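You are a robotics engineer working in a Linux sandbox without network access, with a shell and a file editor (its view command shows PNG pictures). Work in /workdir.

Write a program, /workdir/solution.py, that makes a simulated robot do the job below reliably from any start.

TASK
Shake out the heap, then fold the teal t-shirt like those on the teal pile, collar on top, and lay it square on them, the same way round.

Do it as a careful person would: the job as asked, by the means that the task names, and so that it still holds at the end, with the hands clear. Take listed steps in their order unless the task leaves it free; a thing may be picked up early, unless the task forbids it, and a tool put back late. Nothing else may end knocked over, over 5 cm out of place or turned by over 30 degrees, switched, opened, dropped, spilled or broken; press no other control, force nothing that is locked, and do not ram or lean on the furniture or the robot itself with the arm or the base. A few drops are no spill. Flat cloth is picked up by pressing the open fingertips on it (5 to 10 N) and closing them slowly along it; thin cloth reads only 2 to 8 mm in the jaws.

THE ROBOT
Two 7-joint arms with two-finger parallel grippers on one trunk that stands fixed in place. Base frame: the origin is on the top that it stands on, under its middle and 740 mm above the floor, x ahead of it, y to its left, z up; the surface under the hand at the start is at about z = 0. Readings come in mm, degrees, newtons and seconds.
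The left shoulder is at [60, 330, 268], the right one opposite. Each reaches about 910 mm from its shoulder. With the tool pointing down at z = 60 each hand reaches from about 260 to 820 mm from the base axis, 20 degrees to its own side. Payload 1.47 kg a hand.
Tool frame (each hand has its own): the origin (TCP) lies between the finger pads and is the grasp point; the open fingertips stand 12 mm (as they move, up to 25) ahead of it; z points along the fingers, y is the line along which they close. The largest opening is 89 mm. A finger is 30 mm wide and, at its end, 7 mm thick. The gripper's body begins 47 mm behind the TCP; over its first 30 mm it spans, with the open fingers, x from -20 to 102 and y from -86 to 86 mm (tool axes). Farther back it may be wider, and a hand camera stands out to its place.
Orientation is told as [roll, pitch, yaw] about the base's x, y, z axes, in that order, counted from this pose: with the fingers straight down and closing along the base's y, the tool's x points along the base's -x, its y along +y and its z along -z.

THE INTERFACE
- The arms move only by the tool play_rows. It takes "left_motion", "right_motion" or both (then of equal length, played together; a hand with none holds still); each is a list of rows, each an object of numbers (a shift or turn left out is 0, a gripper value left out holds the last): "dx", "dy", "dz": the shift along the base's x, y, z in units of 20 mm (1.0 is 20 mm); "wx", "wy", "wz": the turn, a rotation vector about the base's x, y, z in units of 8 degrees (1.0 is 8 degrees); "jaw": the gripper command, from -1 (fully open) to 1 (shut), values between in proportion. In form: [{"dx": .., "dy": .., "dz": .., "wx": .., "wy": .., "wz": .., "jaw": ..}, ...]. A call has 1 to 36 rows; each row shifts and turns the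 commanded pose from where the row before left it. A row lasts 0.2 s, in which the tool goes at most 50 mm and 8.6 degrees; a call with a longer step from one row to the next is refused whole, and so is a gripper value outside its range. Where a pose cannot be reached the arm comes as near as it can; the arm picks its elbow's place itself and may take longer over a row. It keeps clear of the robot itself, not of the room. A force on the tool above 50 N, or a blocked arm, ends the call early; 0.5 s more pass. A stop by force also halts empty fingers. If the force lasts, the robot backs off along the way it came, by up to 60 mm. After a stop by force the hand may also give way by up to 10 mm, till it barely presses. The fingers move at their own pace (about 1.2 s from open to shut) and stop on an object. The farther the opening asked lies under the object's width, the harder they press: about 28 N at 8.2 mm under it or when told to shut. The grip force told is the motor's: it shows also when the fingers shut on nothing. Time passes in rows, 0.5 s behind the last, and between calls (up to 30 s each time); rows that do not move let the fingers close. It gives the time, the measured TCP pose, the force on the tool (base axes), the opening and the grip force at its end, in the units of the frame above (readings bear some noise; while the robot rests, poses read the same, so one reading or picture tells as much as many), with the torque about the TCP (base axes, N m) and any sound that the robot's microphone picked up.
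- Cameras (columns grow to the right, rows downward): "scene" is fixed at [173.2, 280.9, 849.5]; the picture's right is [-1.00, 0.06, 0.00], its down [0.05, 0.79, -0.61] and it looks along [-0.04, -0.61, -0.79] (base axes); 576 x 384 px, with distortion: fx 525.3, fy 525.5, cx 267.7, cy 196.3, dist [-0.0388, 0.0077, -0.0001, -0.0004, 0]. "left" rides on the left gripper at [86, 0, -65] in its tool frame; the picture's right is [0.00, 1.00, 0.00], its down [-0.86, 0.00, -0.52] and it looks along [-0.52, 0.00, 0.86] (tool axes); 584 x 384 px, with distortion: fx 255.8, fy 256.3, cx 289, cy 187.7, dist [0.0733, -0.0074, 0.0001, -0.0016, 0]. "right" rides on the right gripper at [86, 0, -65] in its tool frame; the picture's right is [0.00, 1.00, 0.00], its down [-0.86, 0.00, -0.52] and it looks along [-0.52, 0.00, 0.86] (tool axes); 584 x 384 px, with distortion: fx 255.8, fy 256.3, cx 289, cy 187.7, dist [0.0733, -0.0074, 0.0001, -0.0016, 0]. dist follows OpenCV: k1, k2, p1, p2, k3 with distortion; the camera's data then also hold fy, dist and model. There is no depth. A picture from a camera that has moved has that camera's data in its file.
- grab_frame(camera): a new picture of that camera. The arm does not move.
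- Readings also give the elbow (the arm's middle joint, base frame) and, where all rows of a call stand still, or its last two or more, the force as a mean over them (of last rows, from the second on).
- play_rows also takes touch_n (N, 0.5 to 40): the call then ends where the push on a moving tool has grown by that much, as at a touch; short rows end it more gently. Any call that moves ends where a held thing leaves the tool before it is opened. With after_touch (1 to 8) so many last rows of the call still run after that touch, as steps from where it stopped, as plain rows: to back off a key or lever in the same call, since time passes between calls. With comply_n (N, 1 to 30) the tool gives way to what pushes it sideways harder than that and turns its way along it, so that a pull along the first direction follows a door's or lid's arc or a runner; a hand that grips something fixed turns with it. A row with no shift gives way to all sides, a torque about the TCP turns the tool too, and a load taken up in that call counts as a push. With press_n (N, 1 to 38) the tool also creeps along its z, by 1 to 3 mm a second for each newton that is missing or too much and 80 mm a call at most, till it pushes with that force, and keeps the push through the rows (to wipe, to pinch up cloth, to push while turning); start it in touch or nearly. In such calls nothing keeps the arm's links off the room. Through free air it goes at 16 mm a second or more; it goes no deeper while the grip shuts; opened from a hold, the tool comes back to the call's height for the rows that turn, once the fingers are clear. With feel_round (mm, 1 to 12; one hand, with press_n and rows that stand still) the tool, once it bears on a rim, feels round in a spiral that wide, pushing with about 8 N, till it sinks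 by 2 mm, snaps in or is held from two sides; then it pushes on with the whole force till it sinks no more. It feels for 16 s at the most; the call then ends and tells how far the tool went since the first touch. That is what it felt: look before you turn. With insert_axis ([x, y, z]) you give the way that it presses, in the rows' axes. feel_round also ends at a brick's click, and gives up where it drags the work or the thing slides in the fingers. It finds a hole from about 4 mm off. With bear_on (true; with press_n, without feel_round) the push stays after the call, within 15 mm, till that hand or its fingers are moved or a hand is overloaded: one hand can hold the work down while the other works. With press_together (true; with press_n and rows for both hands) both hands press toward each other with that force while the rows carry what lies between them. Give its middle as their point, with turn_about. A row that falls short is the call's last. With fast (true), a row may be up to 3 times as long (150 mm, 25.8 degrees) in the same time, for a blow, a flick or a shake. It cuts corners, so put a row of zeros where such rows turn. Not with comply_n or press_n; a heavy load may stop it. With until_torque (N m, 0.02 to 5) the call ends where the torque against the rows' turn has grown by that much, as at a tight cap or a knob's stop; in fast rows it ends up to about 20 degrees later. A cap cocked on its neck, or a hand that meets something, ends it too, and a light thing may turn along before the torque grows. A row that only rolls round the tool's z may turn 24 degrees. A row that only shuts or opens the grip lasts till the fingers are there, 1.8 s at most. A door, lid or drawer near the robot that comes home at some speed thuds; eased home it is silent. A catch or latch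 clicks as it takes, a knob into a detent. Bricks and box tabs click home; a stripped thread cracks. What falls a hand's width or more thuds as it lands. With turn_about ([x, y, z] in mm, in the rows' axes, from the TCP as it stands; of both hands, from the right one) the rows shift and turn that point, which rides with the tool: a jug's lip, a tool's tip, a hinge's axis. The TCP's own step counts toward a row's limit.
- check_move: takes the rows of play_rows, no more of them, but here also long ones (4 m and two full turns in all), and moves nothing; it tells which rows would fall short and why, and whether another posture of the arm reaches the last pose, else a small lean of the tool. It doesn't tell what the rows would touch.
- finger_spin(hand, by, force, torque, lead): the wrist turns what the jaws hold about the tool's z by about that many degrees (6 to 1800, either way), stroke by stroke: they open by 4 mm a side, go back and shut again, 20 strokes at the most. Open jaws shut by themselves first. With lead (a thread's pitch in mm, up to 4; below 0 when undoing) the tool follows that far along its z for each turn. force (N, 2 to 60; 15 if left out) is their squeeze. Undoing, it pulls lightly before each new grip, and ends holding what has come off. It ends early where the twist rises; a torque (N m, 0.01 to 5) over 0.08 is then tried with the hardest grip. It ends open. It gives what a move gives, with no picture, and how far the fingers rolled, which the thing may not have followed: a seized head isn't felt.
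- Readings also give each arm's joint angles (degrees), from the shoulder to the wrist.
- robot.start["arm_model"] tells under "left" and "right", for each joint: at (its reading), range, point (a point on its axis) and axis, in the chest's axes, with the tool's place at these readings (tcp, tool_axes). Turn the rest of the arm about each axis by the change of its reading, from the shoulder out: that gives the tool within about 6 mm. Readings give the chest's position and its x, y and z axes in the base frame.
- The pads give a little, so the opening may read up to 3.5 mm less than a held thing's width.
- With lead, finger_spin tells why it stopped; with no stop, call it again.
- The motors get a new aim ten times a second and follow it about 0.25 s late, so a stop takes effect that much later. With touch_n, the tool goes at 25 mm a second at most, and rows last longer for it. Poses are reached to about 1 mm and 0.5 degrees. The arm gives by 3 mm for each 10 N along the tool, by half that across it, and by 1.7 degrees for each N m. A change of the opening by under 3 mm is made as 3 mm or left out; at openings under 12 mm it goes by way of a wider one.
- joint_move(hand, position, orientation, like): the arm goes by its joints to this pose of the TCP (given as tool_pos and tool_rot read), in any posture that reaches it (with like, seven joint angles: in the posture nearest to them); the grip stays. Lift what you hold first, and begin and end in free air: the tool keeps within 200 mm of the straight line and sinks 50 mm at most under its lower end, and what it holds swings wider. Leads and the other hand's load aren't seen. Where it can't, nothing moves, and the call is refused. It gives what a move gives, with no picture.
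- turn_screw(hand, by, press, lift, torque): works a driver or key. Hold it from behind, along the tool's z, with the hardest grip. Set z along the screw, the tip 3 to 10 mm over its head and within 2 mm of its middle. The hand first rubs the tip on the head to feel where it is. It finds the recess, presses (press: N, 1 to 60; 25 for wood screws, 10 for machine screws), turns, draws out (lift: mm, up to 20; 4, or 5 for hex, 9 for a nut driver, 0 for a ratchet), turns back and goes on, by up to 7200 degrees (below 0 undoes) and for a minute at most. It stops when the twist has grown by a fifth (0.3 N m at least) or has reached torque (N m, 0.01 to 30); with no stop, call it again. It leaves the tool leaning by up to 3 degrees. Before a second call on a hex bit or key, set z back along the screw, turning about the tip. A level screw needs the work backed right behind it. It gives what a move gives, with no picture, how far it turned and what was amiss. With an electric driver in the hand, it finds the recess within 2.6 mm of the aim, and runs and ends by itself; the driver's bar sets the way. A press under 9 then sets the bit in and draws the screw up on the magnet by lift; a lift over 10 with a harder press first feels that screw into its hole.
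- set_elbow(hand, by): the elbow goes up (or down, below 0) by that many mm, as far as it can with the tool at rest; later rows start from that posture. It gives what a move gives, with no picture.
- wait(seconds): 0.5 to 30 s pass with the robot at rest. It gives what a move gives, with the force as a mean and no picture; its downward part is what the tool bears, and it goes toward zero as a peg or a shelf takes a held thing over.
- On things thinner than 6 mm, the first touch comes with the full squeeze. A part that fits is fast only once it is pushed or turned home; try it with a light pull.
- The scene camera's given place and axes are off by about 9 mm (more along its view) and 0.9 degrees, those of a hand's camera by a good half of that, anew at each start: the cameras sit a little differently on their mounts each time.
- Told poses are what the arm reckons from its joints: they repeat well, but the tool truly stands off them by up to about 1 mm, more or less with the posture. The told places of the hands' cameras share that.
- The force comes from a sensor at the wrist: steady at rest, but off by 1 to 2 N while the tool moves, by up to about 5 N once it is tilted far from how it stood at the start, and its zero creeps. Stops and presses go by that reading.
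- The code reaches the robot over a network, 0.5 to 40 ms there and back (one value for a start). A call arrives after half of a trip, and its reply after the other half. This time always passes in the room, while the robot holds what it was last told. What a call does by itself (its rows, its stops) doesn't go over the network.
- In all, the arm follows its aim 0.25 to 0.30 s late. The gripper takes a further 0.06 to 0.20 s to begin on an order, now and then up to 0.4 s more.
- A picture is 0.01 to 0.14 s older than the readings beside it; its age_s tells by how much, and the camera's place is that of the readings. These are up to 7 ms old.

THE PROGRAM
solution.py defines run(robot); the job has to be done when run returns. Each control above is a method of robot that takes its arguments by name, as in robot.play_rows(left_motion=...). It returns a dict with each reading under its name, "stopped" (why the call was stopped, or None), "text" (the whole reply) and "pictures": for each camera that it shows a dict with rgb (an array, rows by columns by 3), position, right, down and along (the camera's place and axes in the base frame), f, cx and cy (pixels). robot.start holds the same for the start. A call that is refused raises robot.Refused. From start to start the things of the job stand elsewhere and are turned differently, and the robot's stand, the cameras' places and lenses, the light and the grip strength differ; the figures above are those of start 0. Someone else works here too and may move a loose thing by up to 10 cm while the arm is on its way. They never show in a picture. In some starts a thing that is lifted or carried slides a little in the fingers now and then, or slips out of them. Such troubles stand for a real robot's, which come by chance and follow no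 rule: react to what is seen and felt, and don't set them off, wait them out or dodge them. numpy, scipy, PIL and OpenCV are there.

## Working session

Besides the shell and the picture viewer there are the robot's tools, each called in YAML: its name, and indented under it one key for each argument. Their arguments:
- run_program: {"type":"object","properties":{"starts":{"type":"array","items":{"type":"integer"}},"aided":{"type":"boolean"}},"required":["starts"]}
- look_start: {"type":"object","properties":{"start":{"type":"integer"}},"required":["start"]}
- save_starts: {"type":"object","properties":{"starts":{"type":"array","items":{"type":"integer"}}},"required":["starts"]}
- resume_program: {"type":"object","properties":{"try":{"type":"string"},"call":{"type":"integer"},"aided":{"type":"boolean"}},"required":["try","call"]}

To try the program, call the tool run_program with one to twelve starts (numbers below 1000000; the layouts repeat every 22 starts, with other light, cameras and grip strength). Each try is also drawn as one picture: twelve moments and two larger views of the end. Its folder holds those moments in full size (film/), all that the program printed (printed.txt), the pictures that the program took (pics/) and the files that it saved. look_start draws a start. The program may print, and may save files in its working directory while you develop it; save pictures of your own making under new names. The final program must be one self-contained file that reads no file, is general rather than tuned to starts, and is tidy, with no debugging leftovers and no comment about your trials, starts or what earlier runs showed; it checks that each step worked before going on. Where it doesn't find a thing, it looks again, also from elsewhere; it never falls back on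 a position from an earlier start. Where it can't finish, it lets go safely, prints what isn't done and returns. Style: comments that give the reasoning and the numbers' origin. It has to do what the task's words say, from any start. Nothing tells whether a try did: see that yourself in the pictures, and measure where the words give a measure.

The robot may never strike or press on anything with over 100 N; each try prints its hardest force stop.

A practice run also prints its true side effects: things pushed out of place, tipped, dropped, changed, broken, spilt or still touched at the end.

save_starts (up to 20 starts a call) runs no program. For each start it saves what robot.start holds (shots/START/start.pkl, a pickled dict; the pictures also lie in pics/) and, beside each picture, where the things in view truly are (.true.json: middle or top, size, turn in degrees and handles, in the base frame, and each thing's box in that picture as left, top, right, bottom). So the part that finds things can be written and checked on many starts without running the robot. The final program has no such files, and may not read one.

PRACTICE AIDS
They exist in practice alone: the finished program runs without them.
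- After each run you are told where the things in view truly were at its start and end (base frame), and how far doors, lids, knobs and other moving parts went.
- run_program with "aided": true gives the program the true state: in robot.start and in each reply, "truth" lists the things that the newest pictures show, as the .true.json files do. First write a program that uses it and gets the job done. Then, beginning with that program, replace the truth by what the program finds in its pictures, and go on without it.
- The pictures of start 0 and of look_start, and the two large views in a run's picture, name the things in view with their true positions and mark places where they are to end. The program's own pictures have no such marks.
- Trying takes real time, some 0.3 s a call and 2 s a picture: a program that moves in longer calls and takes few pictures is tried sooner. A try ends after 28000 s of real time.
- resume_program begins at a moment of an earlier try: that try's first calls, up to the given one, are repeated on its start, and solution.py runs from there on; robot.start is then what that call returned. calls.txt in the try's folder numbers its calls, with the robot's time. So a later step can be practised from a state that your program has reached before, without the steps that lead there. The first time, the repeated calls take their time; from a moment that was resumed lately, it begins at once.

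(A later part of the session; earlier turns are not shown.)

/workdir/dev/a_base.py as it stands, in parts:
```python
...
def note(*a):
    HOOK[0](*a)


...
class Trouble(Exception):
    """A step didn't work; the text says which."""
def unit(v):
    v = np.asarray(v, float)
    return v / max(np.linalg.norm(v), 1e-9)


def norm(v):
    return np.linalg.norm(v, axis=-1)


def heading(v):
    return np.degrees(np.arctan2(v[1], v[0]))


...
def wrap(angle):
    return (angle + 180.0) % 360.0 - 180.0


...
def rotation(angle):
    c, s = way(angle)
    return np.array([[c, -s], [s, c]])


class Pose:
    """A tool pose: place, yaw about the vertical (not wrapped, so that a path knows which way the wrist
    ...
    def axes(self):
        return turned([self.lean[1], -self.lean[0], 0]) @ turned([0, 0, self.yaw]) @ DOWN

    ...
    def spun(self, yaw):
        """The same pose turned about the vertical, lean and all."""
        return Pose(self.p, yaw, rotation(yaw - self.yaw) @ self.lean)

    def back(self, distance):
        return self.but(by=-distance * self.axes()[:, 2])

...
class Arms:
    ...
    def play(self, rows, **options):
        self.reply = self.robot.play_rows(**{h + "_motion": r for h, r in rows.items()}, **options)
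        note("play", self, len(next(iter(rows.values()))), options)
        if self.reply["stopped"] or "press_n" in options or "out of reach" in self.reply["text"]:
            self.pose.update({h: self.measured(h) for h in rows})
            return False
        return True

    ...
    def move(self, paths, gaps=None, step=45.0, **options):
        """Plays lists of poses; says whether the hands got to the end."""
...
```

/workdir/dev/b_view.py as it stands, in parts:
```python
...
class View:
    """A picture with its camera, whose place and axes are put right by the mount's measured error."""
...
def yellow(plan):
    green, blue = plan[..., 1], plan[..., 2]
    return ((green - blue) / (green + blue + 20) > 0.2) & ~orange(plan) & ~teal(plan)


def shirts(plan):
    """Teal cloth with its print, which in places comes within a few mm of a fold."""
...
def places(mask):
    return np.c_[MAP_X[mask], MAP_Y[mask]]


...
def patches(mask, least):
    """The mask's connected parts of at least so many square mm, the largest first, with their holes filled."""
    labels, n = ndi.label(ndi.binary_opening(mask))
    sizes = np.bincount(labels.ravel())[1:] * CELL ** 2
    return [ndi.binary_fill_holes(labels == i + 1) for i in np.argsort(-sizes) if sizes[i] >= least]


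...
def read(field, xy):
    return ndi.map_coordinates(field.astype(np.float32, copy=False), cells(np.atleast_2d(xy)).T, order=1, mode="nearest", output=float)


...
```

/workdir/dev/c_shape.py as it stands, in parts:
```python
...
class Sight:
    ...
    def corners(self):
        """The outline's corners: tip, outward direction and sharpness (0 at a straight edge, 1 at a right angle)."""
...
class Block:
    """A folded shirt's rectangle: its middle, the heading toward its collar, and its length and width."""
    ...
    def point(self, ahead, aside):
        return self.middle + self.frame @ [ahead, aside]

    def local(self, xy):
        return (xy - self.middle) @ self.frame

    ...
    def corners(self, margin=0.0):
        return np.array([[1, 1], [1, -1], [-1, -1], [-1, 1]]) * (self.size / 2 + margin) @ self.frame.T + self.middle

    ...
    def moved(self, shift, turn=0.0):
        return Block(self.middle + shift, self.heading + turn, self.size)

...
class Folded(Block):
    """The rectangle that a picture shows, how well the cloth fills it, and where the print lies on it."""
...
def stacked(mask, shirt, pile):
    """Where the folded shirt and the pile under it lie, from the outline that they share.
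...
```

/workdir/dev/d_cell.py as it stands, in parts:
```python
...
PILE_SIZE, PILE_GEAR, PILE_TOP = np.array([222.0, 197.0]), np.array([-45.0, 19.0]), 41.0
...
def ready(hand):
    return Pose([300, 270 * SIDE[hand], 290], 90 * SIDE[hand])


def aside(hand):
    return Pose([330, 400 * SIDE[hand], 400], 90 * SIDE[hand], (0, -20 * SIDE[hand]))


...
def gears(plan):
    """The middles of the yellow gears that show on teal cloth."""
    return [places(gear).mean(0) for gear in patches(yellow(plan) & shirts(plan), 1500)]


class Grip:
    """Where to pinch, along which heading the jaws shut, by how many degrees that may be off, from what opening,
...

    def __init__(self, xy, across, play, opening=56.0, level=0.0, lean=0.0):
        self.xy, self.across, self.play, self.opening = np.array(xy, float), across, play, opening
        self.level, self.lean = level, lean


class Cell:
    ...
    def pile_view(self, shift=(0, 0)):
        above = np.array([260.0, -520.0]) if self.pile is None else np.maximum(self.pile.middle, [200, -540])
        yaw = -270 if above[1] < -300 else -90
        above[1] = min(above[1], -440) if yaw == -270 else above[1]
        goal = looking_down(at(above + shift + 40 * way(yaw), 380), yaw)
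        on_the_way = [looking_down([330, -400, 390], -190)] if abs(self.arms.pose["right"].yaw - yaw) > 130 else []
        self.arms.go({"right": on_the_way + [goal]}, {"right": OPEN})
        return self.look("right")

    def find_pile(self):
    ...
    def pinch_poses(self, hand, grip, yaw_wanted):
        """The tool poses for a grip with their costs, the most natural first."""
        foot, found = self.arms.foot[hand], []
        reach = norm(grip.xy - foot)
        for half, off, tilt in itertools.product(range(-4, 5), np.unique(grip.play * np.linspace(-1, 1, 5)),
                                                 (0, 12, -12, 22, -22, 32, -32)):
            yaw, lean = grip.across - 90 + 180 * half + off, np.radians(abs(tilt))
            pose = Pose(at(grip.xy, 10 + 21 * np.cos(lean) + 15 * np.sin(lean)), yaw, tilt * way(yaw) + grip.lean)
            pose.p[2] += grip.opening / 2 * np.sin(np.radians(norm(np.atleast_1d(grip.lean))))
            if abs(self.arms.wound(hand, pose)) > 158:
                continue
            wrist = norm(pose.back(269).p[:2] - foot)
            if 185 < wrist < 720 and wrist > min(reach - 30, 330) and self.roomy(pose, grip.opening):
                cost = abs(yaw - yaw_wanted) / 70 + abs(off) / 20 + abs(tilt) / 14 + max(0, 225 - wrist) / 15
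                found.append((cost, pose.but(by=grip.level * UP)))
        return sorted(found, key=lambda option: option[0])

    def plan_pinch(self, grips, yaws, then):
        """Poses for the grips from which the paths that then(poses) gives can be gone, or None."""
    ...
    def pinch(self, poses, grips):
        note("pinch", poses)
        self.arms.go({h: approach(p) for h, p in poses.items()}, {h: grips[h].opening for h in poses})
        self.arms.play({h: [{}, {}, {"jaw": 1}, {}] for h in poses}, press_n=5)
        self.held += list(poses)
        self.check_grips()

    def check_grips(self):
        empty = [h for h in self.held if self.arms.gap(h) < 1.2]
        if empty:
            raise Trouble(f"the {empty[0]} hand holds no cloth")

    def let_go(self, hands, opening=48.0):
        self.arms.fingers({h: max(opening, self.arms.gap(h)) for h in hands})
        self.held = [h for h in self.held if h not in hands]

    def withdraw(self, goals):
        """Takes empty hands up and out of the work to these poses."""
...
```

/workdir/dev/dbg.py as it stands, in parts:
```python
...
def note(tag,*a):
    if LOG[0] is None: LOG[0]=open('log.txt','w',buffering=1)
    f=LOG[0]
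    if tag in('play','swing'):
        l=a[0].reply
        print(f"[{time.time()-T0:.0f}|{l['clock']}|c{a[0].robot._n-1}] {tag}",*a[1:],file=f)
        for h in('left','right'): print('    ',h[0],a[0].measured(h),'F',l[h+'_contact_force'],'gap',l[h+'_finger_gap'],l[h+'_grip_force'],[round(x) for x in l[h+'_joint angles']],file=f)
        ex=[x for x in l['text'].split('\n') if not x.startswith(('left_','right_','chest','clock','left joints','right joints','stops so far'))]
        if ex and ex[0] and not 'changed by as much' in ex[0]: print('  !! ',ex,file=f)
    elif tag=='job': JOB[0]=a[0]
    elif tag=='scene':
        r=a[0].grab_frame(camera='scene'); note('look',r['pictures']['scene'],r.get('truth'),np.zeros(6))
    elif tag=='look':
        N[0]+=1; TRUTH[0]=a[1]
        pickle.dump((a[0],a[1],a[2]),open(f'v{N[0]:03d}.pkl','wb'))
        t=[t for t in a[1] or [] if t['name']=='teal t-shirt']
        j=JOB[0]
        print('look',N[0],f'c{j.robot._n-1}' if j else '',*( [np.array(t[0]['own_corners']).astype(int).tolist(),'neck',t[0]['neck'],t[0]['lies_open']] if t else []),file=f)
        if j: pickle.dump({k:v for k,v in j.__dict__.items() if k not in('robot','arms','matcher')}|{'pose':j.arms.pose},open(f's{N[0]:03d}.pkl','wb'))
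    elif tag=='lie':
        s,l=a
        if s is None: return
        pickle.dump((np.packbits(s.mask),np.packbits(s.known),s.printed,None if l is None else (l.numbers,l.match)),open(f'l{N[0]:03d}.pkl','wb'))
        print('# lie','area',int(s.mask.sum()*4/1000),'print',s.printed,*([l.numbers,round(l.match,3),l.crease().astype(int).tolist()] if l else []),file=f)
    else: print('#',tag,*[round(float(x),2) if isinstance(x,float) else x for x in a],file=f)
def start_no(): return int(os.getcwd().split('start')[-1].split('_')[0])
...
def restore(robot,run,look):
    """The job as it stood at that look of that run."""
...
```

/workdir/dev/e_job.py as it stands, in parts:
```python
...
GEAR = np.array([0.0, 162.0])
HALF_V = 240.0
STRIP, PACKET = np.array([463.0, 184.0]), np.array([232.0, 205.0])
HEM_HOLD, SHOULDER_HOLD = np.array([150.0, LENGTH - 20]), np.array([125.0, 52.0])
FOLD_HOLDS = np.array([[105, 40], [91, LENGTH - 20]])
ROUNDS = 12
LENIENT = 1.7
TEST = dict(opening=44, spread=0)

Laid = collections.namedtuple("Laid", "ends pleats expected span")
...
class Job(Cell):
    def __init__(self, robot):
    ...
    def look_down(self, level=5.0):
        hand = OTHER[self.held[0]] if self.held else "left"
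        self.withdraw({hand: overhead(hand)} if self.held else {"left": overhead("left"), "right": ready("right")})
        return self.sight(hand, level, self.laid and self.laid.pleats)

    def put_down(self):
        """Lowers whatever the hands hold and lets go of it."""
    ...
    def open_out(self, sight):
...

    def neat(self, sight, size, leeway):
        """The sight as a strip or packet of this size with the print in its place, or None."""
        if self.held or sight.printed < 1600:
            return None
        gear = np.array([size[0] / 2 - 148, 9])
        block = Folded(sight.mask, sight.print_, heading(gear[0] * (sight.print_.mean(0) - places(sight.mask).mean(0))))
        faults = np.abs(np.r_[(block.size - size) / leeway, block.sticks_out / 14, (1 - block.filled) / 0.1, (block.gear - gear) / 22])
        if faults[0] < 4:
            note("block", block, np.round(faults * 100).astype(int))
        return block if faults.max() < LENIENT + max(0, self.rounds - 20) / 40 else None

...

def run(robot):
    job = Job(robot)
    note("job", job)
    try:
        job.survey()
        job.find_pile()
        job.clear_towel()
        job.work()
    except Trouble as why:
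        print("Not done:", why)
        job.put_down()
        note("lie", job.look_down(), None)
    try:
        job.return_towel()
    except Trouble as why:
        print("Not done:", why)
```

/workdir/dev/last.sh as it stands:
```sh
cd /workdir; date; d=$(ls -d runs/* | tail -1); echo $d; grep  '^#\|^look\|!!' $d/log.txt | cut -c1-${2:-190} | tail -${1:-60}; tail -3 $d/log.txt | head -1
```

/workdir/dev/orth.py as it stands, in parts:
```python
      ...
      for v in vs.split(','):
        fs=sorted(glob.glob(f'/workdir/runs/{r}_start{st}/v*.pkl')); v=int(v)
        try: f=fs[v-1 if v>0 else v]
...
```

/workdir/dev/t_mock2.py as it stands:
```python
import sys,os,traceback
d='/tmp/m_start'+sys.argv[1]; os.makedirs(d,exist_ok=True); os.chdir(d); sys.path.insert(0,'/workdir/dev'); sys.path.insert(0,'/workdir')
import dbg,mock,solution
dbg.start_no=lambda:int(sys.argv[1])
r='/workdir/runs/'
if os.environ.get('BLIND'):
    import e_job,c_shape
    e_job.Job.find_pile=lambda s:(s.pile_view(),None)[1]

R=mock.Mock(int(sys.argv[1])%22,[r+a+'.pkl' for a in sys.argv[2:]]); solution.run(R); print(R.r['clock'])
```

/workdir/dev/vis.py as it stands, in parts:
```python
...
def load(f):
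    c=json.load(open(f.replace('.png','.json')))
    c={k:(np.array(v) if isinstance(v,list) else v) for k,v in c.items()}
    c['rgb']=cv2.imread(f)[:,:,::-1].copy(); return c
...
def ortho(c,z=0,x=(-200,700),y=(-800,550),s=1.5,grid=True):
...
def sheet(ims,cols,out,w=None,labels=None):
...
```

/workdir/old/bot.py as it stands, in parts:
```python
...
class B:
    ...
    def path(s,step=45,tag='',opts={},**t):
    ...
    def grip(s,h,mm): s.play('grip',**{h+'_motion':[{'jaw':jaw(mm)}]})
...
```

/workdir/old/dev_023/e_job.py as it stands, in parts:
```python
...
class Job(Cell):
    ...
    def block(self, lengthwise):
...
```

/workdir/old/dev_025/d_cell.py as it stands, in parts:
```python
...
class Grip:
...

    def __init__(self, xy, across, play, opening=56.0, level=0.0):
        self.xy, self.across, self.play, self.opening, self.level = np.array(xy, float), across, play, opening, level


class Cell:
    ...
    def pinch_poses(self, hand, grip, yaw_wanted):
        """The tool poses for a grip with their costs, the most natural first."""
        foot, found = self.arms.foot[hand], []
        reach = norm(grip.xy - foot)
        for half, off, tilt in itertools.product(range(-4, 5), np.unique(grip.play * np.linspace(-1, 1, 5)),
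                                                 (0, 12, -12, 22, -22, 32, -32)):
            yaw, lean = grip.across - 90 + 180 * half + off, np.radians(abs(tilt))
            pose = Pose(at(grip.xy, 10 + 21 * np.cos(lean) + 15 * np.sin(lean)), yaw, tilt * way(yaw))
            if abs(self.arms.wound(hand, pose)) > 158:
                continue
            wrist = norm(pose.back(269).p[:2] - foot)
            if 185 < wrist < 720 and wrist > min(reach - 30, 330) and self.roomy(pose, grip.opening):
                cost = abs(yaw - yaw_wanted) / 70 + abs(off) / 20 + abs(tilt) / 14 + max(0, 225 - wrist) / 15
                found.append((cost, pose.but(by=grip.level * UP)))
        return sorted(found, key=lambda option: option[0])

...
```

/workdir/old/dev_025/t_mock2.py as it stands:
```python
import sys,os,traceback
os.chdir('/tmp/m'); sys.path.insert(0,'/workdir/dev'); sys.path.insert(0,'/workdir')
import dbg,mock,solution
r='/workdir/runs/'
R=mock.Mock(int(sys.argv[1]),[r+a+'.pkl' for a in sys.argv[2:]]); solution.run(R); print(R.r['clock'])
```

View /workdir/pics/a.png

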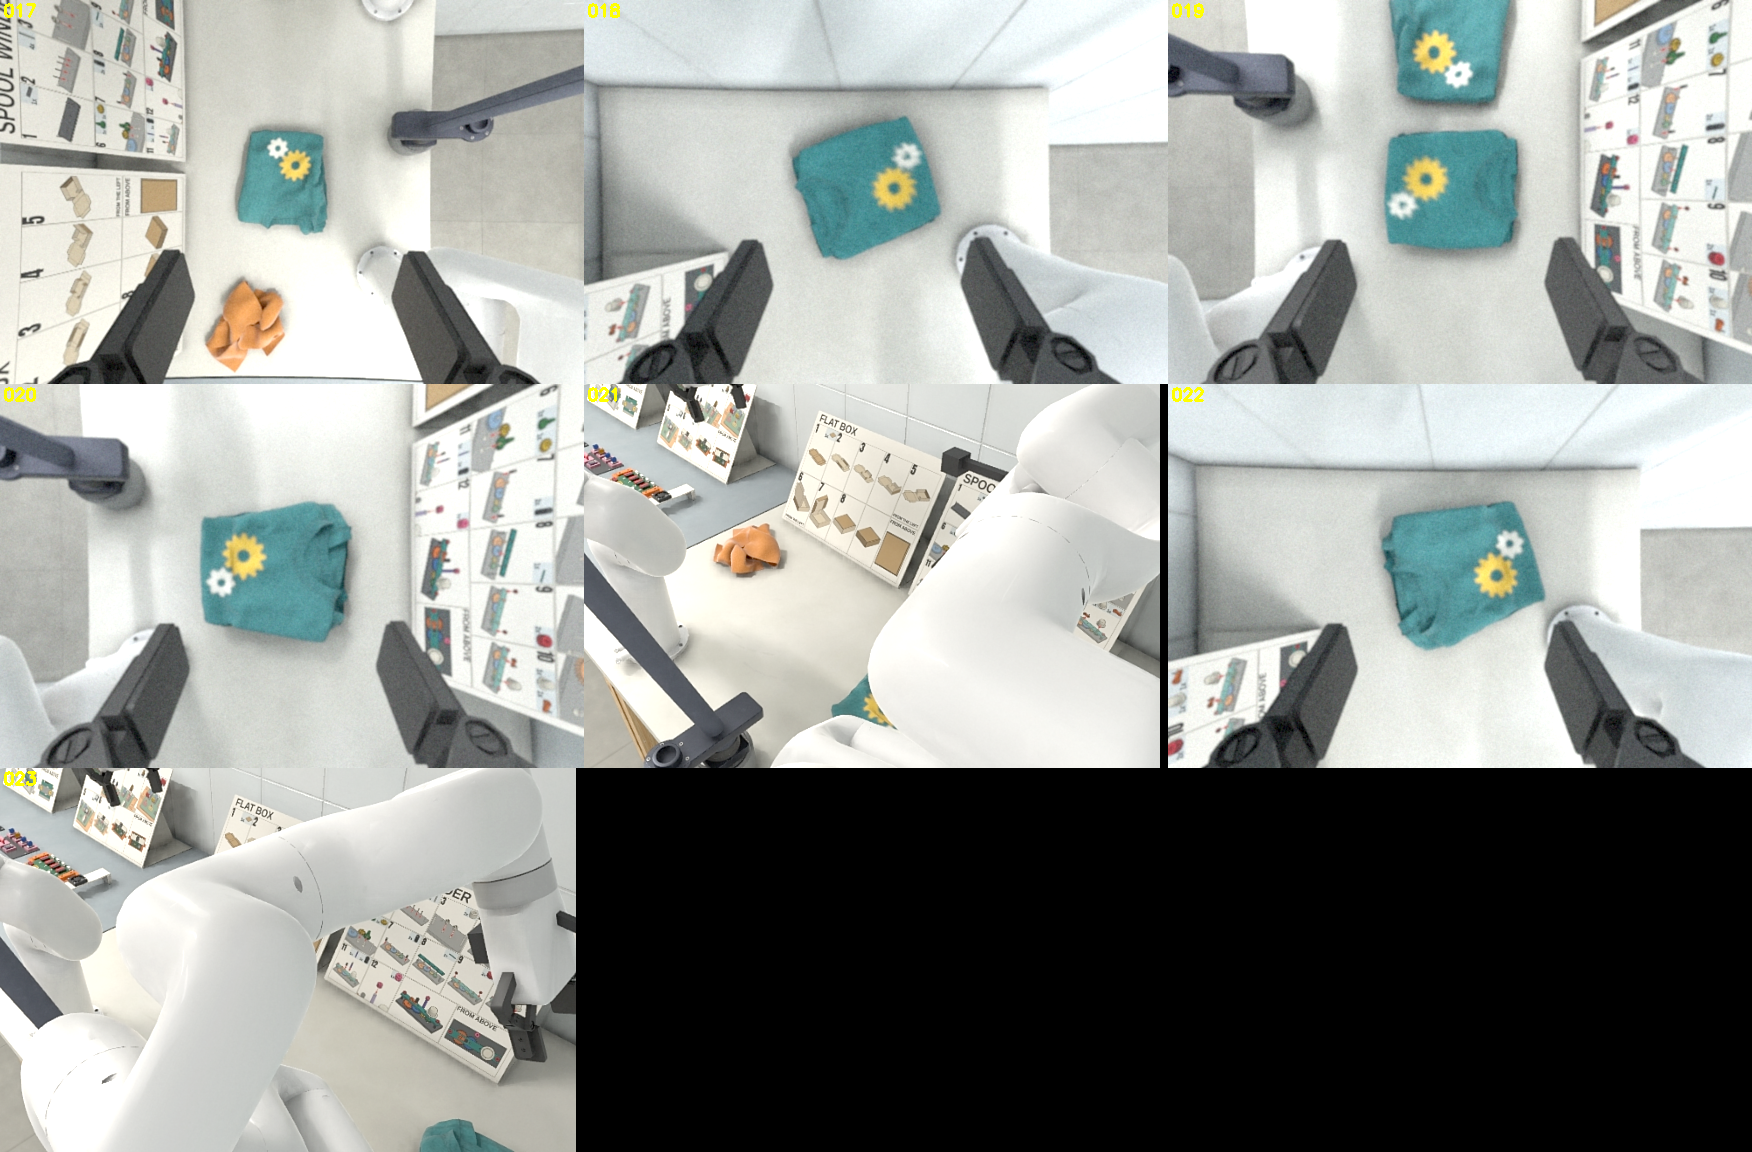

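```bash
cd /workdir; cat > dev/top.py <<'E'
"""top.py run:start:v ... : close view of the packet on the pile with the pile's true box (215x244) and visible box"""
import sys,glob,pickle,cv2,numpy as np
sys.path.insert(0,'/workdir/dev')
import vis
from c_shape import *
args=sys.argv[1:]; cols=4
if '-c' in args: i=args.index('-c'); cols=int(args[i+1]); del args[i:i+2]
ims=[];lab=[];s=0.8
for a in args:
    r,sts,vs=a.split(':')
    for st in sts.split(','):
      for v in vs.split(','):
        fs=sorted(glob.glob(f'/workdir/runs/{r}_start{st}/v*.pkl')); v=int(v)
        f=fs[v] if v<0 else f'/workdir/runs/{r}_start{st}/v{v:03d}.pkl'
        c,t,m=pickle.load(open(f,'rb')); V=View(c,m); c=dict(c,position=V.at,right=V.axes[0],down=V.axes[1],along=V.axes[2])
        sh=[q for q in t or [] if q['name']=='teal t-shirt']; pl=sorted([q for q in t or [] if q['name'].startswith('folded')],key=lambda q:-q['centre'][2])
        mid=sh[0]['centre'] if sh else [300,-200,55]
        X=(mid[0]-175,mid[0]+175); Y=(mid[1]-175,mid[1]+175)
        im=vis.ortho(c,mid[2],X,Y,s,False); im=np.clip(255*(im/max(60,np.percentile(im,85)*.9))**.9,0,255).astype(np.uint8)
        P=lambda p:(int((Y[1]-p[1])/s),int((X[1]-p[0])/s))
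        if pl and pl[0]['centre'][2]>20:
            for size,col in(([222,197],(0,255,255)),([244,215],(0,128,255))):
                cv2.polylines(im,[np.array([P(p) for p in Block(pl[0]['centre'][:2],pl[0]['yaw']+90,size).corners()])],True,col,1)
        for q in sh:
            cv2.polylines(im,[np.array([P(p) for p in q['corners']])],True,(255,255,255),1)
            for k,p in enumerate(q['own_corners']+[q['neck']]): cv2.circle(im,P(p),4,[(0,0,255),(0,0,255),(255,0,255),(255,0,255),(0,255,255)][k],1)
        ims.append(im[:436,:436]); lab.append(f'{r}:{st}:{f[-7:-4]} top {sh[0]["top_z"] if sh else ""}')
vis.sheet(ims,cols,'/workdir/pics/a.png',labels=lab)
E
python dev/top.py 032:21:17,20,22 031:5:19; python - <<'E'
import pickle
for n in (17,20,22):
    p=pickle.load(open(f'/workdir/runs/032_start21/v{n:03d}.pkl','rb'))
    print([ (t['centre'],t.get('corners'),t.get('top_z'),t.get('yaw')) for t in p[1] if 'shirt' in t['name']])
E
grep -A2 "c2[89]\]\|c3[0-3]\]" /workdir/runs/032_start21/log.txt | cut -c1-130
```

```text
[([302.0, 106.0, 15.0], [[204.0, 10.0, 19.0], [375.0, -7.0, 11.0], [409.0, 203.0, 18.0], [205.0, 233.0, 16.0]], 41.0, None), ([287.0, -464.0, 31.0], None, None, -69.0), ([295.0, -453.0, 10.0], None, None, -72.0)]
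[([275.0, -166.0, 54.0], [[168.0, -245.0, 47.0], [365.0, -282.0, 62.0], [388.0, -46.0, 32.0], [173.0, -72.0, 60.0]], 77.0, None), ([297.0, -165.0, 31.0], None, None, -90.0), ([306.0, -162.0, 10.0], None, None, -92.0)]
[([274.0, -463.0, 54.0], [[148.0, -406.0, 60.0], [196.0, -571.0, 46.0], [395.0, -546.0, 62.0], [346.0, -317.0, 31.0]], 77.0, None), ([295.0, -456.0, 31.0], None, None, -72.0), ([305.0, -444.0, 10.0], None, None, -75.0)]
[188|231.7|c28] play 16 {}
     l <[219.   5.  37.] 176 [ 1. 15.]> F [0.3, -0.8, 0.4] gap 50.0 0.1 [-42, -29, 111, 138, 28, 49, 42]
     r <[360.  -3.  37.] -184 [-21.  16.]> F [0.0, 0.7, -0.4] gap 50.0 0.0 [13, 22, 25, 128, 26, 43, 21]
[207|233.9|c29] play 4 {'press_n': 5}
     l <[220.   6.  33.] 176 [ 1. 15.]> F [0.2, 0.5, 6.0] gap 7.9 27.4 [-43, -30, 111, 138, 29, 49, 42]
     r <[359.   0.  35.] -184 [-21.  17.]> F [-0.8, 0.8, 6.5] gap 5.9 27.8 [14, 22, 25, 128, 26, 42, 21]
[281|241.7|c30] play 36 {}
     l <[432. -95. 314.] 88 [20. -1.]> F [0.3, -0.5, -0.6] gap 6.5 28.0 [11, 10, 48, 98, -26, 66, -26]
     r <[ 426. -237.  312.] -272 [21. 21.]> F [0.8, 0.8, -1.6] gap 5.2 27.8 [-8, -39, 10, 144, 33, 56, 78]
[318|245.3|c31] play 15 {}
     l <[199. -86.  80.] 88 [-19.  -0.]> F [1.3, -1.2, 0.9] gap 5.9 27.8 [10, 22, 56, 128, -2, 47, -26]
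     r <[ 195. -229.   81.] -272 [-18.  22.]> F [2.1, 1.5, 5.7] gap 4.9 27.9 [-2, -40, 12, 177, 35, 64, 77]
[346|248.0|c32] play 1 {}
     l <[199. -86.  80.] 88 [-19.  -0.]> F [-0.5, -0.5, 1.0] gap 30.1 0.1 [10, 23, 56, 128, -2, 47, -26]
     r <[ 197. -228.   83.] -272 [-18.  22.]> F [-0.8, 1.0, 1.4] gap 30.1 0.0 [-2, -41, 12, 177, 35, 65, 77]
```

View /workdir/pics/a.png

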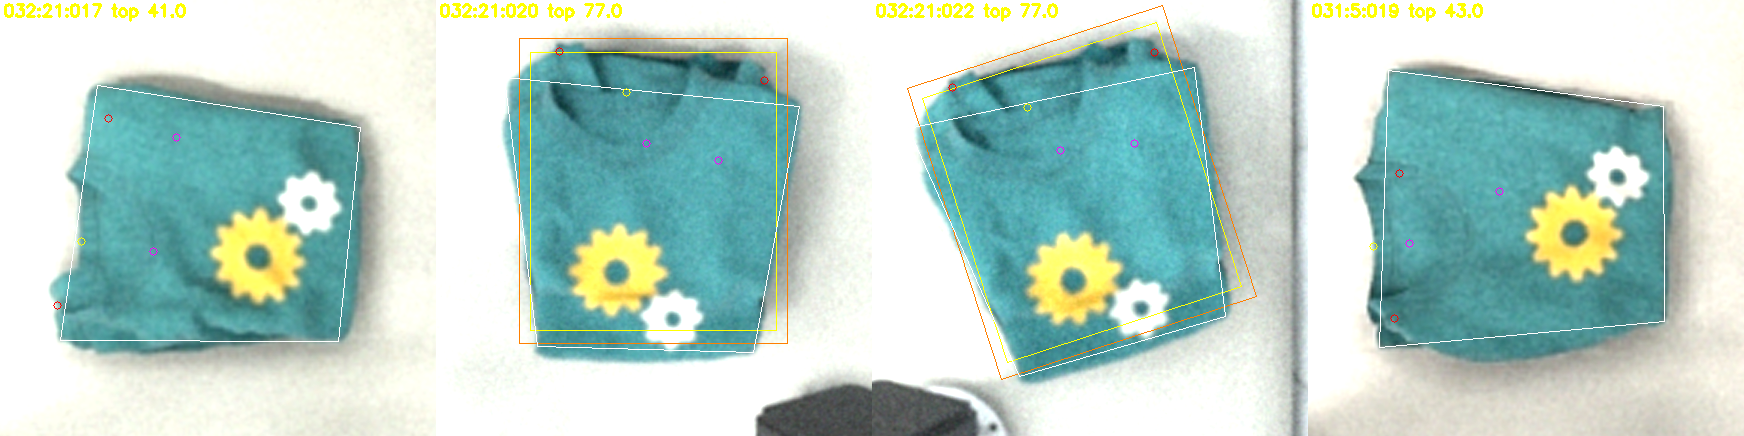

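```bash
cd /workdir/dev; python - <<'E'
s=open('e_job.py').read()
a=s.index('    def neat(self'); b=s.index('def run(robot)')
new='''    def neat_strip(self, sight):
        """The sight as a strip of the right size with the print in its place, or None."""
        if self.held or sight.printed < 1600:
            return None
        strip = Folded(sight.mask, sight.print_, heading(sight.print_.mean(0) - places(sight.mask).mean(0)))
        faults = np.abs(np.r_[(strip.size - STRIP) / (20, 16), strip.sticks_out / 14, (1 - strip.filled) / 0.1, (strip.gear - STRIP_GEAR) / 22])
        if faults[0] < 4:
            note("block", strip, np.round(faults * 100).astype(int))
        return strip if faults.max() < LENIENT + max(0, self.rounds - 20) / 40 else None

    def half_fold_paths(self, poses, strip, ahead):
        """The hands' ways from the strip's middle to the pile; a mark is a block, mm ahead of its middle, height and lean."""
        marks = [(strip, ahead + a, z, lean) for a, z, lean in ((0, 45, 0), (55, 140, 8), (155, 250, 18), (205, 315, 22))]
        marks += [(self.pile, *mark) for mark in ((135, 315, 20), (135, 265, 20), (95, 248, 15), (15, 190, 10), (-76, 103, 0), (-94, 81, 0))]
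        stops = np.array([[*block.point(a, 0), z, block.heading, lean] for block, a, z, lean in marks])
        stops = np.vstack([stops[:1]] + [np.linspace(a, b, 2 + int(abs(b[3] - a[3]) / 20))[1:] for a, b in zip(stops, stops[1:])])
        half, paths = norm(poses["left"].p - poses["right"].p) / 2, {h: [] for h in HANDS}
        for *middle, now, lean in stops:
            pair = {h: poses[h].spun(poses[h].yaw + now - strip.heading).but(p=middle + at(SIDE[h] * half * way(now + 90), 0)) for h in HANDS}
            common = lean * way(now)
            for h in HANDS:
                wrist = pair[h].but(lean=pair[h].lean + common).back(269).p
                inward, farthest = self.arms.foot[h] - wrist[:2], np.sqrt(670 ** 2 - (wrist[2] - 268) ** 2)
                common += unit(inward) * np.degrees((np.clip(norm(inward), 215, farthest) - norm(inward)) / 260)
            for h in HANDS:
                paths[h].append(pair[h].but(lean=pair[h].lean + common, by=at(-18 * np.radians(common), 0)))
        return paths

    def fold_onto_pile(self, strip):
        ahead, half = strip.gear[0] - (HALF_V - GEAR[1]), strip.size[1] / 2 - 20
        grips = {h: Grip(strip.point(ahead, SIDE[h] * half), strip.heading, 0, 50) for h in HANDS}
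        self.withdraw({h: ready(h) for h in HANDS})
        poses = self.plan_pinch(grips, {h: 90 * SIDE[h] + strip.heading for h in HANDS}, lambda p: self.half_fold_paths(p, strip, ahead))
        if not poses:
            raise Trouble("the arms can't make the half fold")
        note("hold", "half")
        self.pinch(poses, grips)
        self.arms.go(self.half_fold_paths(poses, strip, ahead), step=26)
        self.check_grips()
        self.let_go(HANDS, 30)
        self.withdraw({"left": aside("left"), "right": ready("right")})

    # ---- laying it on the pile
    def leave_pile(self, pose):
        if not any(self.arms.move({"right": [pose, pose.but(z=220)]}) for _ in range(3)):
            raise Trouble("the right hand can't leave the pile")

    def drag_pile(self, stops):
        """Drags the pile through these places with the open fingertips pressed on it."""
        arms = self.arms
        path = [Pose(at(block.point(35, -35), PILE_TOP + 14), block.heading - 180) for block in [self.pile] + stops]
        arms.go({"right": [path[0].back(200), path[0]]}, {"right": OPEN})
        arms.play({"right": [{}] * 8}, press_n=11)
        arms.go({"right": [pose.but(z=arms.pose["right"].p[2]) for pose in path[1:]]}, step=10)
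        self.pile = stops[-1]
        self.leave_pile(path[-1].back(30))

    def push_pile(self, goal, side):
        """Pushes the pile's bottom shirt with both open fingertips, on the side that lies so many degrees from the collar's."""
        start, depth = self.pile, np.abs(way(side)) @ PILE_SIZE / 2 + 10
        turn = wrap(goal.heading - start.heading)
        outward, sideways = (goal.middle - start.middle) @ rotation(start.heading + turn / 2 + side)
        offset = np.clip((depth * sideways - 88 ** 2 * np.radians(turn)) / outward, -45, 45)

        def pose(block, off):
            out = block.heading + side
            return Pose(at(block.middle + rotation(out) @ [depth + 18 + off, offset], 19), out - 180, -15 * way(out))

        note("push", start, goal, side, float(offset))
        self.arms.go({"right": [pose(start, 35).but(z=220), pose(start, 35)]}, {"right": OPEN})
        self.arms.go({"right": [pose(start, 0), pose(goal, 0)]}, step=10)
        self.pile = goal
        self.leave_pile(pose(goal, 20))

    def bend(self):
        """Where the pile's way turns, between the column and the leaflets."""
        (x, y), turn = self.pile_home.middle, self.pile_home.heading
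        return Block([max(x, 277), y + 5], turn * np.clip(1 - (277 - x) / 150, 0, 1), PILE_SIZE)

    def fetch_pile(self, strip):
        self.withdraw({"left": aside("left")})
        self.find_pile()
        self.pile_home = self.pile
        stage = Block([min(330, self.far - 162), strip.corners()[:, 1].min() - 125], 0, PILE_SIZE)
        self.drag_pile([self.bend(), stage])
        self.find_pile()

    def on_pile(self):
        """Where the packet and the pile's top shirt lie now."""
        plan, guess = self.pile_view().plan(PILE_TOP + 12), Block(self.pile.middle, self.pile.heading, PACKET)
        note("scene", self.robot)
        seen = min(gears(plan), key=lambda xy: norm(xy - guess.point(*PACKET_GEAR)), default=None)
        if seen is None:
            raise Trouble("the shirt's print doesn't show on the pile")
        mask = max(patches(shirts(plan), 20000), key=lambda m: read(m, seen)[0])
        note("union", Folded(mask, places(yellow(plan) & mask), self.pile.heading))
        return stacked(mask, guess.moved(seen - guess.point(*PACKET_GEAR)), self.pile)

    def deliver(self, strip):
        self.sides_folded = None
        self.fetch_pile(strip)
        self.fold_onto_pile(strip)
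        shirt, pile = self.on_pile()
        note("on pile", shirt, pile, pile.local(shirt.middle), wrap(shirt.heading - pile.heading))
        for goal, side in ((self.bend(), 90), (self.pile_home, 0)):
            if norm(goal.middle - self.pile.middle) > 20:
                self.push_pile(goal, side)
                shirt, self.pile = self.on_pile()
                note("on pile", shirt, self.pile, self.pile.local(shirt.middle), wrap(shirt.heading - self.pile.heading), self.pile_home)

    def work(self):
        for self.rounds in range(ROUNDS):
            try:
                sight = self.look_down()
                if sight is None:
                    raise Trouble("the shirt isn't seen")
                strip = self.neat_strip(sight)
                if strip:
                    note("lie", sight, None)
                    return self.deliver(strip)
                self.open_out(sight)
            except Trouble as why:
                note("trouble", why)
                self.put_down()
        raise Trouble("the shirt didn't come to lie folded on the pile")


'''
s=s[:a]+new+s[b:]
s=s.replace("FOLD_HOLDS = np","STRIP_GEAR, PACKET_GEAR = np.array([84.0, 9.0]), np.array([-42.0, 14.0])\nFOLD_HOLDS = np")
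s=s.replace('TEST = dict(opening=44, spread=0)\n','')
open('e_job.py','w').write(s)
s=open('d_cell.py').read()
s=s.replace('''    def __init__(self, xy, across, play, opening=56.0, level=0.0, lean=0.0):
        self.xy, self.across, self.play, self.opening = np.array(xy, float), across, play, opening
        self.level, self.lean = level, lean
''','''    def __init__(self, xy, across, play, opening=56.0, level=0.0):
        self.xy, self.across, self.play, self.opening, self.level = np.array(xy, float), across, play, opening, level
''')
s=s.replace("yaw, tilt * way(yaw) + grip.lean)\n            pose.p[2] += grip.opening / 2 * np.sin(np.radians(norm(np.atleast_1d(grip.lean))))","yaw, tilt * way(yaw))")
s=s.replace("yaw = -270 if above[1] < -300 else -90","yaw = -270 if above[1] < -390 else -90")
open('d_cell.py','w').write(s)
E
cat > /workdir/solution.py <<'E'
import sys; sys.path.insert(0,'/workdir/dev'); import dbg
from e_job import *
import e_job
def run(robot):
    k=dbg.start_no()
    look={21:16,12:21,20:21,5:18}[k]
    job=dbg.restore(robot,f'025_start{k}',look)
    e_job.ROUNDS=1; e_job.LENIENT=3
    try: job.work()
    except Trouble as why: print(why)
E
BLIND=1 python /workdir/dev/t_mock2.py 21 025_start21/v016 025_start21/v018 025_start21/v018 032_start21/v020 2>&1 | tail; grep -A19 'hold half' /tmp/m_start21/log.txt | cut -c1-100
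```

```text
68.9
# hold half
# pinch {'left': <[237.  10.  31.] 179 [-0.  0.]>, 'right': <[378.   7.  35.] -181 [-22.   0.]>}
[2|29.7|c16] play 15 {}
     l <[ 338.  -69. -130.] 89 [-31.   1.]> F [0.0, 0.0, 0.0] gap 50.0 0.0 [38, -15, -1, 109, 0, 86,
     r <[378.   7.  35.] -181 [-22.   0.]> F [0.0, 0.0, 0.0] gap 50.0 0.1 [73, -50, -39, 124, -29, 9
[2|31.1|c17] play 4 {'press_n': 5}
     l <[ 338.  -69. -130.] 89 [-31.   1.]> F [0.0, 0.0, 0.0] gap 4.5 0.0 [38, -15, -1, 109, 0, 86, 
     r <[378.   7.  35.] -181 [-22.   0.]> F [0.0, 0.0, 0.0] gap 4.5 0.1 [73, -50, -39, 124, -29, 98
[2|38.9|c18] play 36 {}
     l <[293.  66. 315.] 152 [10. 19.]> F [0.0, 0.0, 0.0] gap 4.5 0.0 [38, -15, -1, 109, 0, 86, -143
     r <[416.   1. 315.] -208 [-9. 29.]> F [0.0, 0.0, 0.0] gap 4.5 0.1 [73, -50, -39, 124, -29, 98, 
[2|46.2|c19] play 34 {}
     l <[ 236. -297.   81.] 90 [0. 0.]> F [0.0, 0.0, 0.0] gap 4.5 0.0 [38, -15, -1, 109, 0, 86, -143
     r <[ 236. -437.   81.] -270 [ 0. 22.]> F [0.0, 0.0, 0.0] gap 4.5 0.1 [73, -50, -39, 124, -29, 9
[2|47.0|c20] play 1 {}
     l <[ 236. -297.   81.] 90 [0. 0.]> F [0.0, 0.0, 0.0] gap 30.0 0.0 [38, -15, -1, 109, 0, 86, -14
     r <[ 236. -437.   81.] -270 [ 0. 22.]> F [0.0, 0.0, 0.0] gap 30.0 0.1 [73, -50, -39, 124, -29, 
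[2|53.1|c22] play 28 {}
     l <[330. 400. 400.] 90 [  0. -20.]> F [0.0, 0.0, 0.0] gap 88.8 0.0 [38, -15, -1, 109, 0, 86, -1
     r <[ 300. -270.  290.] -90 [0. 0.]> F [0.0, 0.0, 0.0] gap 88.8 0.1 [73, -50, -39, 124, -29, 98,
```

resume_program:
  try: "025_start21"
  call: 89
  aided: true

```text
start 21: the program ran to its end; ended at 263 s after 40 calls; force stops 0; side effects: bed towel was pushed out of place; picture: runs/033_start21/film.png
truly, at the start (base frame, mm): teal t-shirt middle [202.0, -41.0, 36.0], its own corners (two of the hem, then the upper outer ends) [[277.0, -45.0, 2.0], [190.0, -62.0, 20.0], [186.0, 60.0, 1.0], [256.0, -118.0, 1.0]], the middle of its top edge [109.0, 7.0, 3.0], 17% lying open; towel middle [437.0, 72.0, 27.0], its own corners [[377.0, 72.0, 1.0], [439.0, 2.0, 19.0], [374.0, 50.0, 50.0], [443.0, 195.0, 1.0]], 22% lying open; folded teal t-shirt middle [287.0, -464.0, 31.0], turned -69.0 degrees; folded teal t-shirt middle [295.0, -453.0, 10.0], turned -72.0 degrees; winder leaflet middle [635.0, -143.0, 133.0], turned -90.0 degrees; box leaflet middle [635.0, 307.0, 133.0], turned -90.0 degrees
truly, at the end (base frame, mm): teal t-shirt middle [282.0, -442.0, 54.0], its own corners (two of the hem, then the upper outer ends) [[383.0, -337.0, 30.0], [409.0, -521.0, 41.0], [356.0, -440.0, 63.0], [332.0, -489.0, 55.0]], the middle of its top edge [376.0, -389.0, 53.0], 27% lying open; folded teal t-shirt middle [276.0, -447.0, 31.0], turned -69.0 degrees; folded teal t-shirt middle [284.0, -441.0, 10.0], turned -71.0 degrees; towel middle [383.0, 447.0, 19.0], its own corners [[336.0, 523.0, 17.0], [367.0, 374.0, 1.0], [345.0, 427.0, 45.0], [413.0, 570.0, 1.0]], 25% lying open; box leaflet middle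 [635.0, 307.0, 133.0], turned -90.0 degrees
```

```bash
cd /workdir; bash dev/last.sh; d=$(ls -d runs/* | tail -1); grep -A14 "hold half" $d/log.txt | cut -c1-130; python dev/top.py $(basename $d | cut -c1-3):21:19,-2
```

```text
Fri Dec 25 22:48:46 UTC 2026
runs/033_start21
look 16 c2 [[256, -245, 2], [349, -223, 2], [264, 151, 14], [348, 93, 1]] neck [297.0, 226.0, 2.0] 0.47
# block <[307.  -7.] 88.9 [466. 181.]> fill 0.96 out 13 gear [93.6 27.3] [16 18 94 43 44 83]
# lie area 80 print 3032.0
look 17 c7 [[256, -245, 2], [349, -223, 2], [264, 151, 14], [348, 93, 1]] neck [297.0, 226.0, 2.0] 0.47
# pile <[ 288. -465.] 19.0 [221. 198.]> fill 0.99 out 5 gear [-44.2  18.2] 0.92
look 18 c13 [[256, -245, 2], [349, -223, 2], [264, 151, 14], [348, 93, 1]] neck [297.0, 226.0, 2.0] 0.47
# pile <[ 325. -366.] -3.5 [220. 210.]> fill 0.97 out 7 gear [-45.6   9.1] 0.85
# can: hands too near
# can: wrist
# hold half
# pinch {'left': <[237.  10.  31.] 179 [-0.  0.]>, 'right': <[378.   7.  35.] -181 [-22.   0.]>}
look 19 c27 [[468, -298, 38], [426, -484, 43], [402, -389, 63], [363, -427, 55]] neck [437.0, -347.0, 54.0] 0.27
look 20 c28 [[468, -298, 38], [426, -484, 43], [402, -389, 63], [363, -427, 55]] neck [437.0, -347.0, 54.0] 0.27
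# union <[ 328. -369.] -5.0 [224. 221.]> fill 0.96 out 20 gear [-36.1  36. ]
# on pile <[ 334. -350.] -4.0 [232. 205.]> <[ 334. -370.] -9.0 [220. 210.]> [-3. 20.] 5.03
# push <[ 325. -366.] -3.5 [220. 210.]> fill 0.97 out 7 gear [-45.6   9.1] <[ 288. -460.] 19.0 [222. 197.]> 90 -26.85
look 21 c33 [[424, -342, 38], [428, -532, 40], [381, -447, 63], [353, -494, 55]] neck [405.0, -398.0, 53.0] 0.28
look 22 c34 [[424, -342, 38], [428, -532, 40], [381, -447, 63], [353, -494, 55]] neck [405.0, -398.0, 53.0] 0.28
# union <[ 306. -446.] 10.5 [224. 221.]> fill 0.96 out 22 gear [-34.7  37.8]
# on pile <[ 307. -417.] 18.8 [232. 205.]> <[ 309. -451.] 4.7 [222. 197.]> [ 0.8 34. ] 14.14 <[ 288. -465.] 19.0 [221. 198.]> fill 0.99 out 5 gear [-44.2  18.2]
# push <[ 309. -451.] 4.7 [222. 197.]> <[ 288. -465.] 19.0 [221. 198.]> fill 0.99 out 5 gear [-44.2  18.2] 0 45.0
look 23 c39 [[383, -337, 30], [409, -521, 41], [356, -440, 63], [332, -489, 55]] neck [376.0, -389.0, 53.0] 0.27
look 24 c40 [[383, -337, 30], [409, -521, 41], [356, -440, 63], [332, -489, 55]] neck [376.0, -389.0, 53.0] 0.27
# union <[ 279. -443.] 12.5 [224. 220.]> fill 0.96 out 14 gear [-35.8  34.4]
# on pile <[ 278. -420.] 15.7 [232. 205.]> <[ 286. -449.] 9.9 [221. 198.]> [-2.5 29.6] 5.86 <[ 288. -465.] 19.0 [221. 198.]> fill 0.99 out 5 gear [-44.2  18.2]
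look 24 c40 [[383, -337, 30], [409, -521, 41], [356, -440, 63], [332, -489, 55]] neck [376.0, -389.0, 53.0] 0.27
# hold half
# pinch {'left': <[237.  10.  31.] 179 [-0.  0.]>, 'right': <[378.   7.  35.] -181 [-22.   0.]>}
[46|202.5|c18] play 15 {}
     l <[238.   9.  32.] 179 [-0.  0.]> F [-0.1, -0.2, 0.2] gap 50.0 0.0 [-44, -17, 110, 148, 34, 30, 35]
     r <[379.   8.  31.] -181 [-22.   0.]> F [0.3, 0.3, 4.7] gap 50.0 0.4 [10, 33, 33, 113, -3, 55, 44]
[108|208.7|c19] play 4 {'press_n': 5}
     l <[238.   8.  30.] 179 [-0. -0.]> F [-0.9, 0.2, 5.4] gap 7.6 10.6 [-45, -18, 110, 148, 35, 30, 35]
     r <[379.   8.  33.] -181 [-22.   0.]> F [-0.6, 0.1, 4.8] gap 5.6 4.5 [10, 32, 33, 113, -3, 55, 44]
[172|216.5|c20] play 36 {}
     l <[ 375. -126.  312.] 116 [18.  9.]> F [-0.4, -0.4, -0.7] gap 6.5 8.4 [13, 26, 66, 86, -44, 89, 17]
     r <[ 436. -253.  313.] -244 [ 9. 28.]> F [0.7, 0.8, -1.4] gap 4.9 2.5 [-22, -27, 15, 133, 38, 73, 43]
[214|221.7|c21] play 23 {}
     l <[ 236. -290.   81.] 86 [ 0. -0.]> F [0.7, -0.3, 2.8] gap 6.5 7.9 [37, 61, 61, 77, -53, 72, 7]
     r <[ 227. -432.   81.] -273 [ 2. 22.]> F [2.7, 1.9, 4.4] gap 3.6 27.8 [-46, -29, -2, 170, 18, 56, 34]
[237|223.7|c22] play 1 {}
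```

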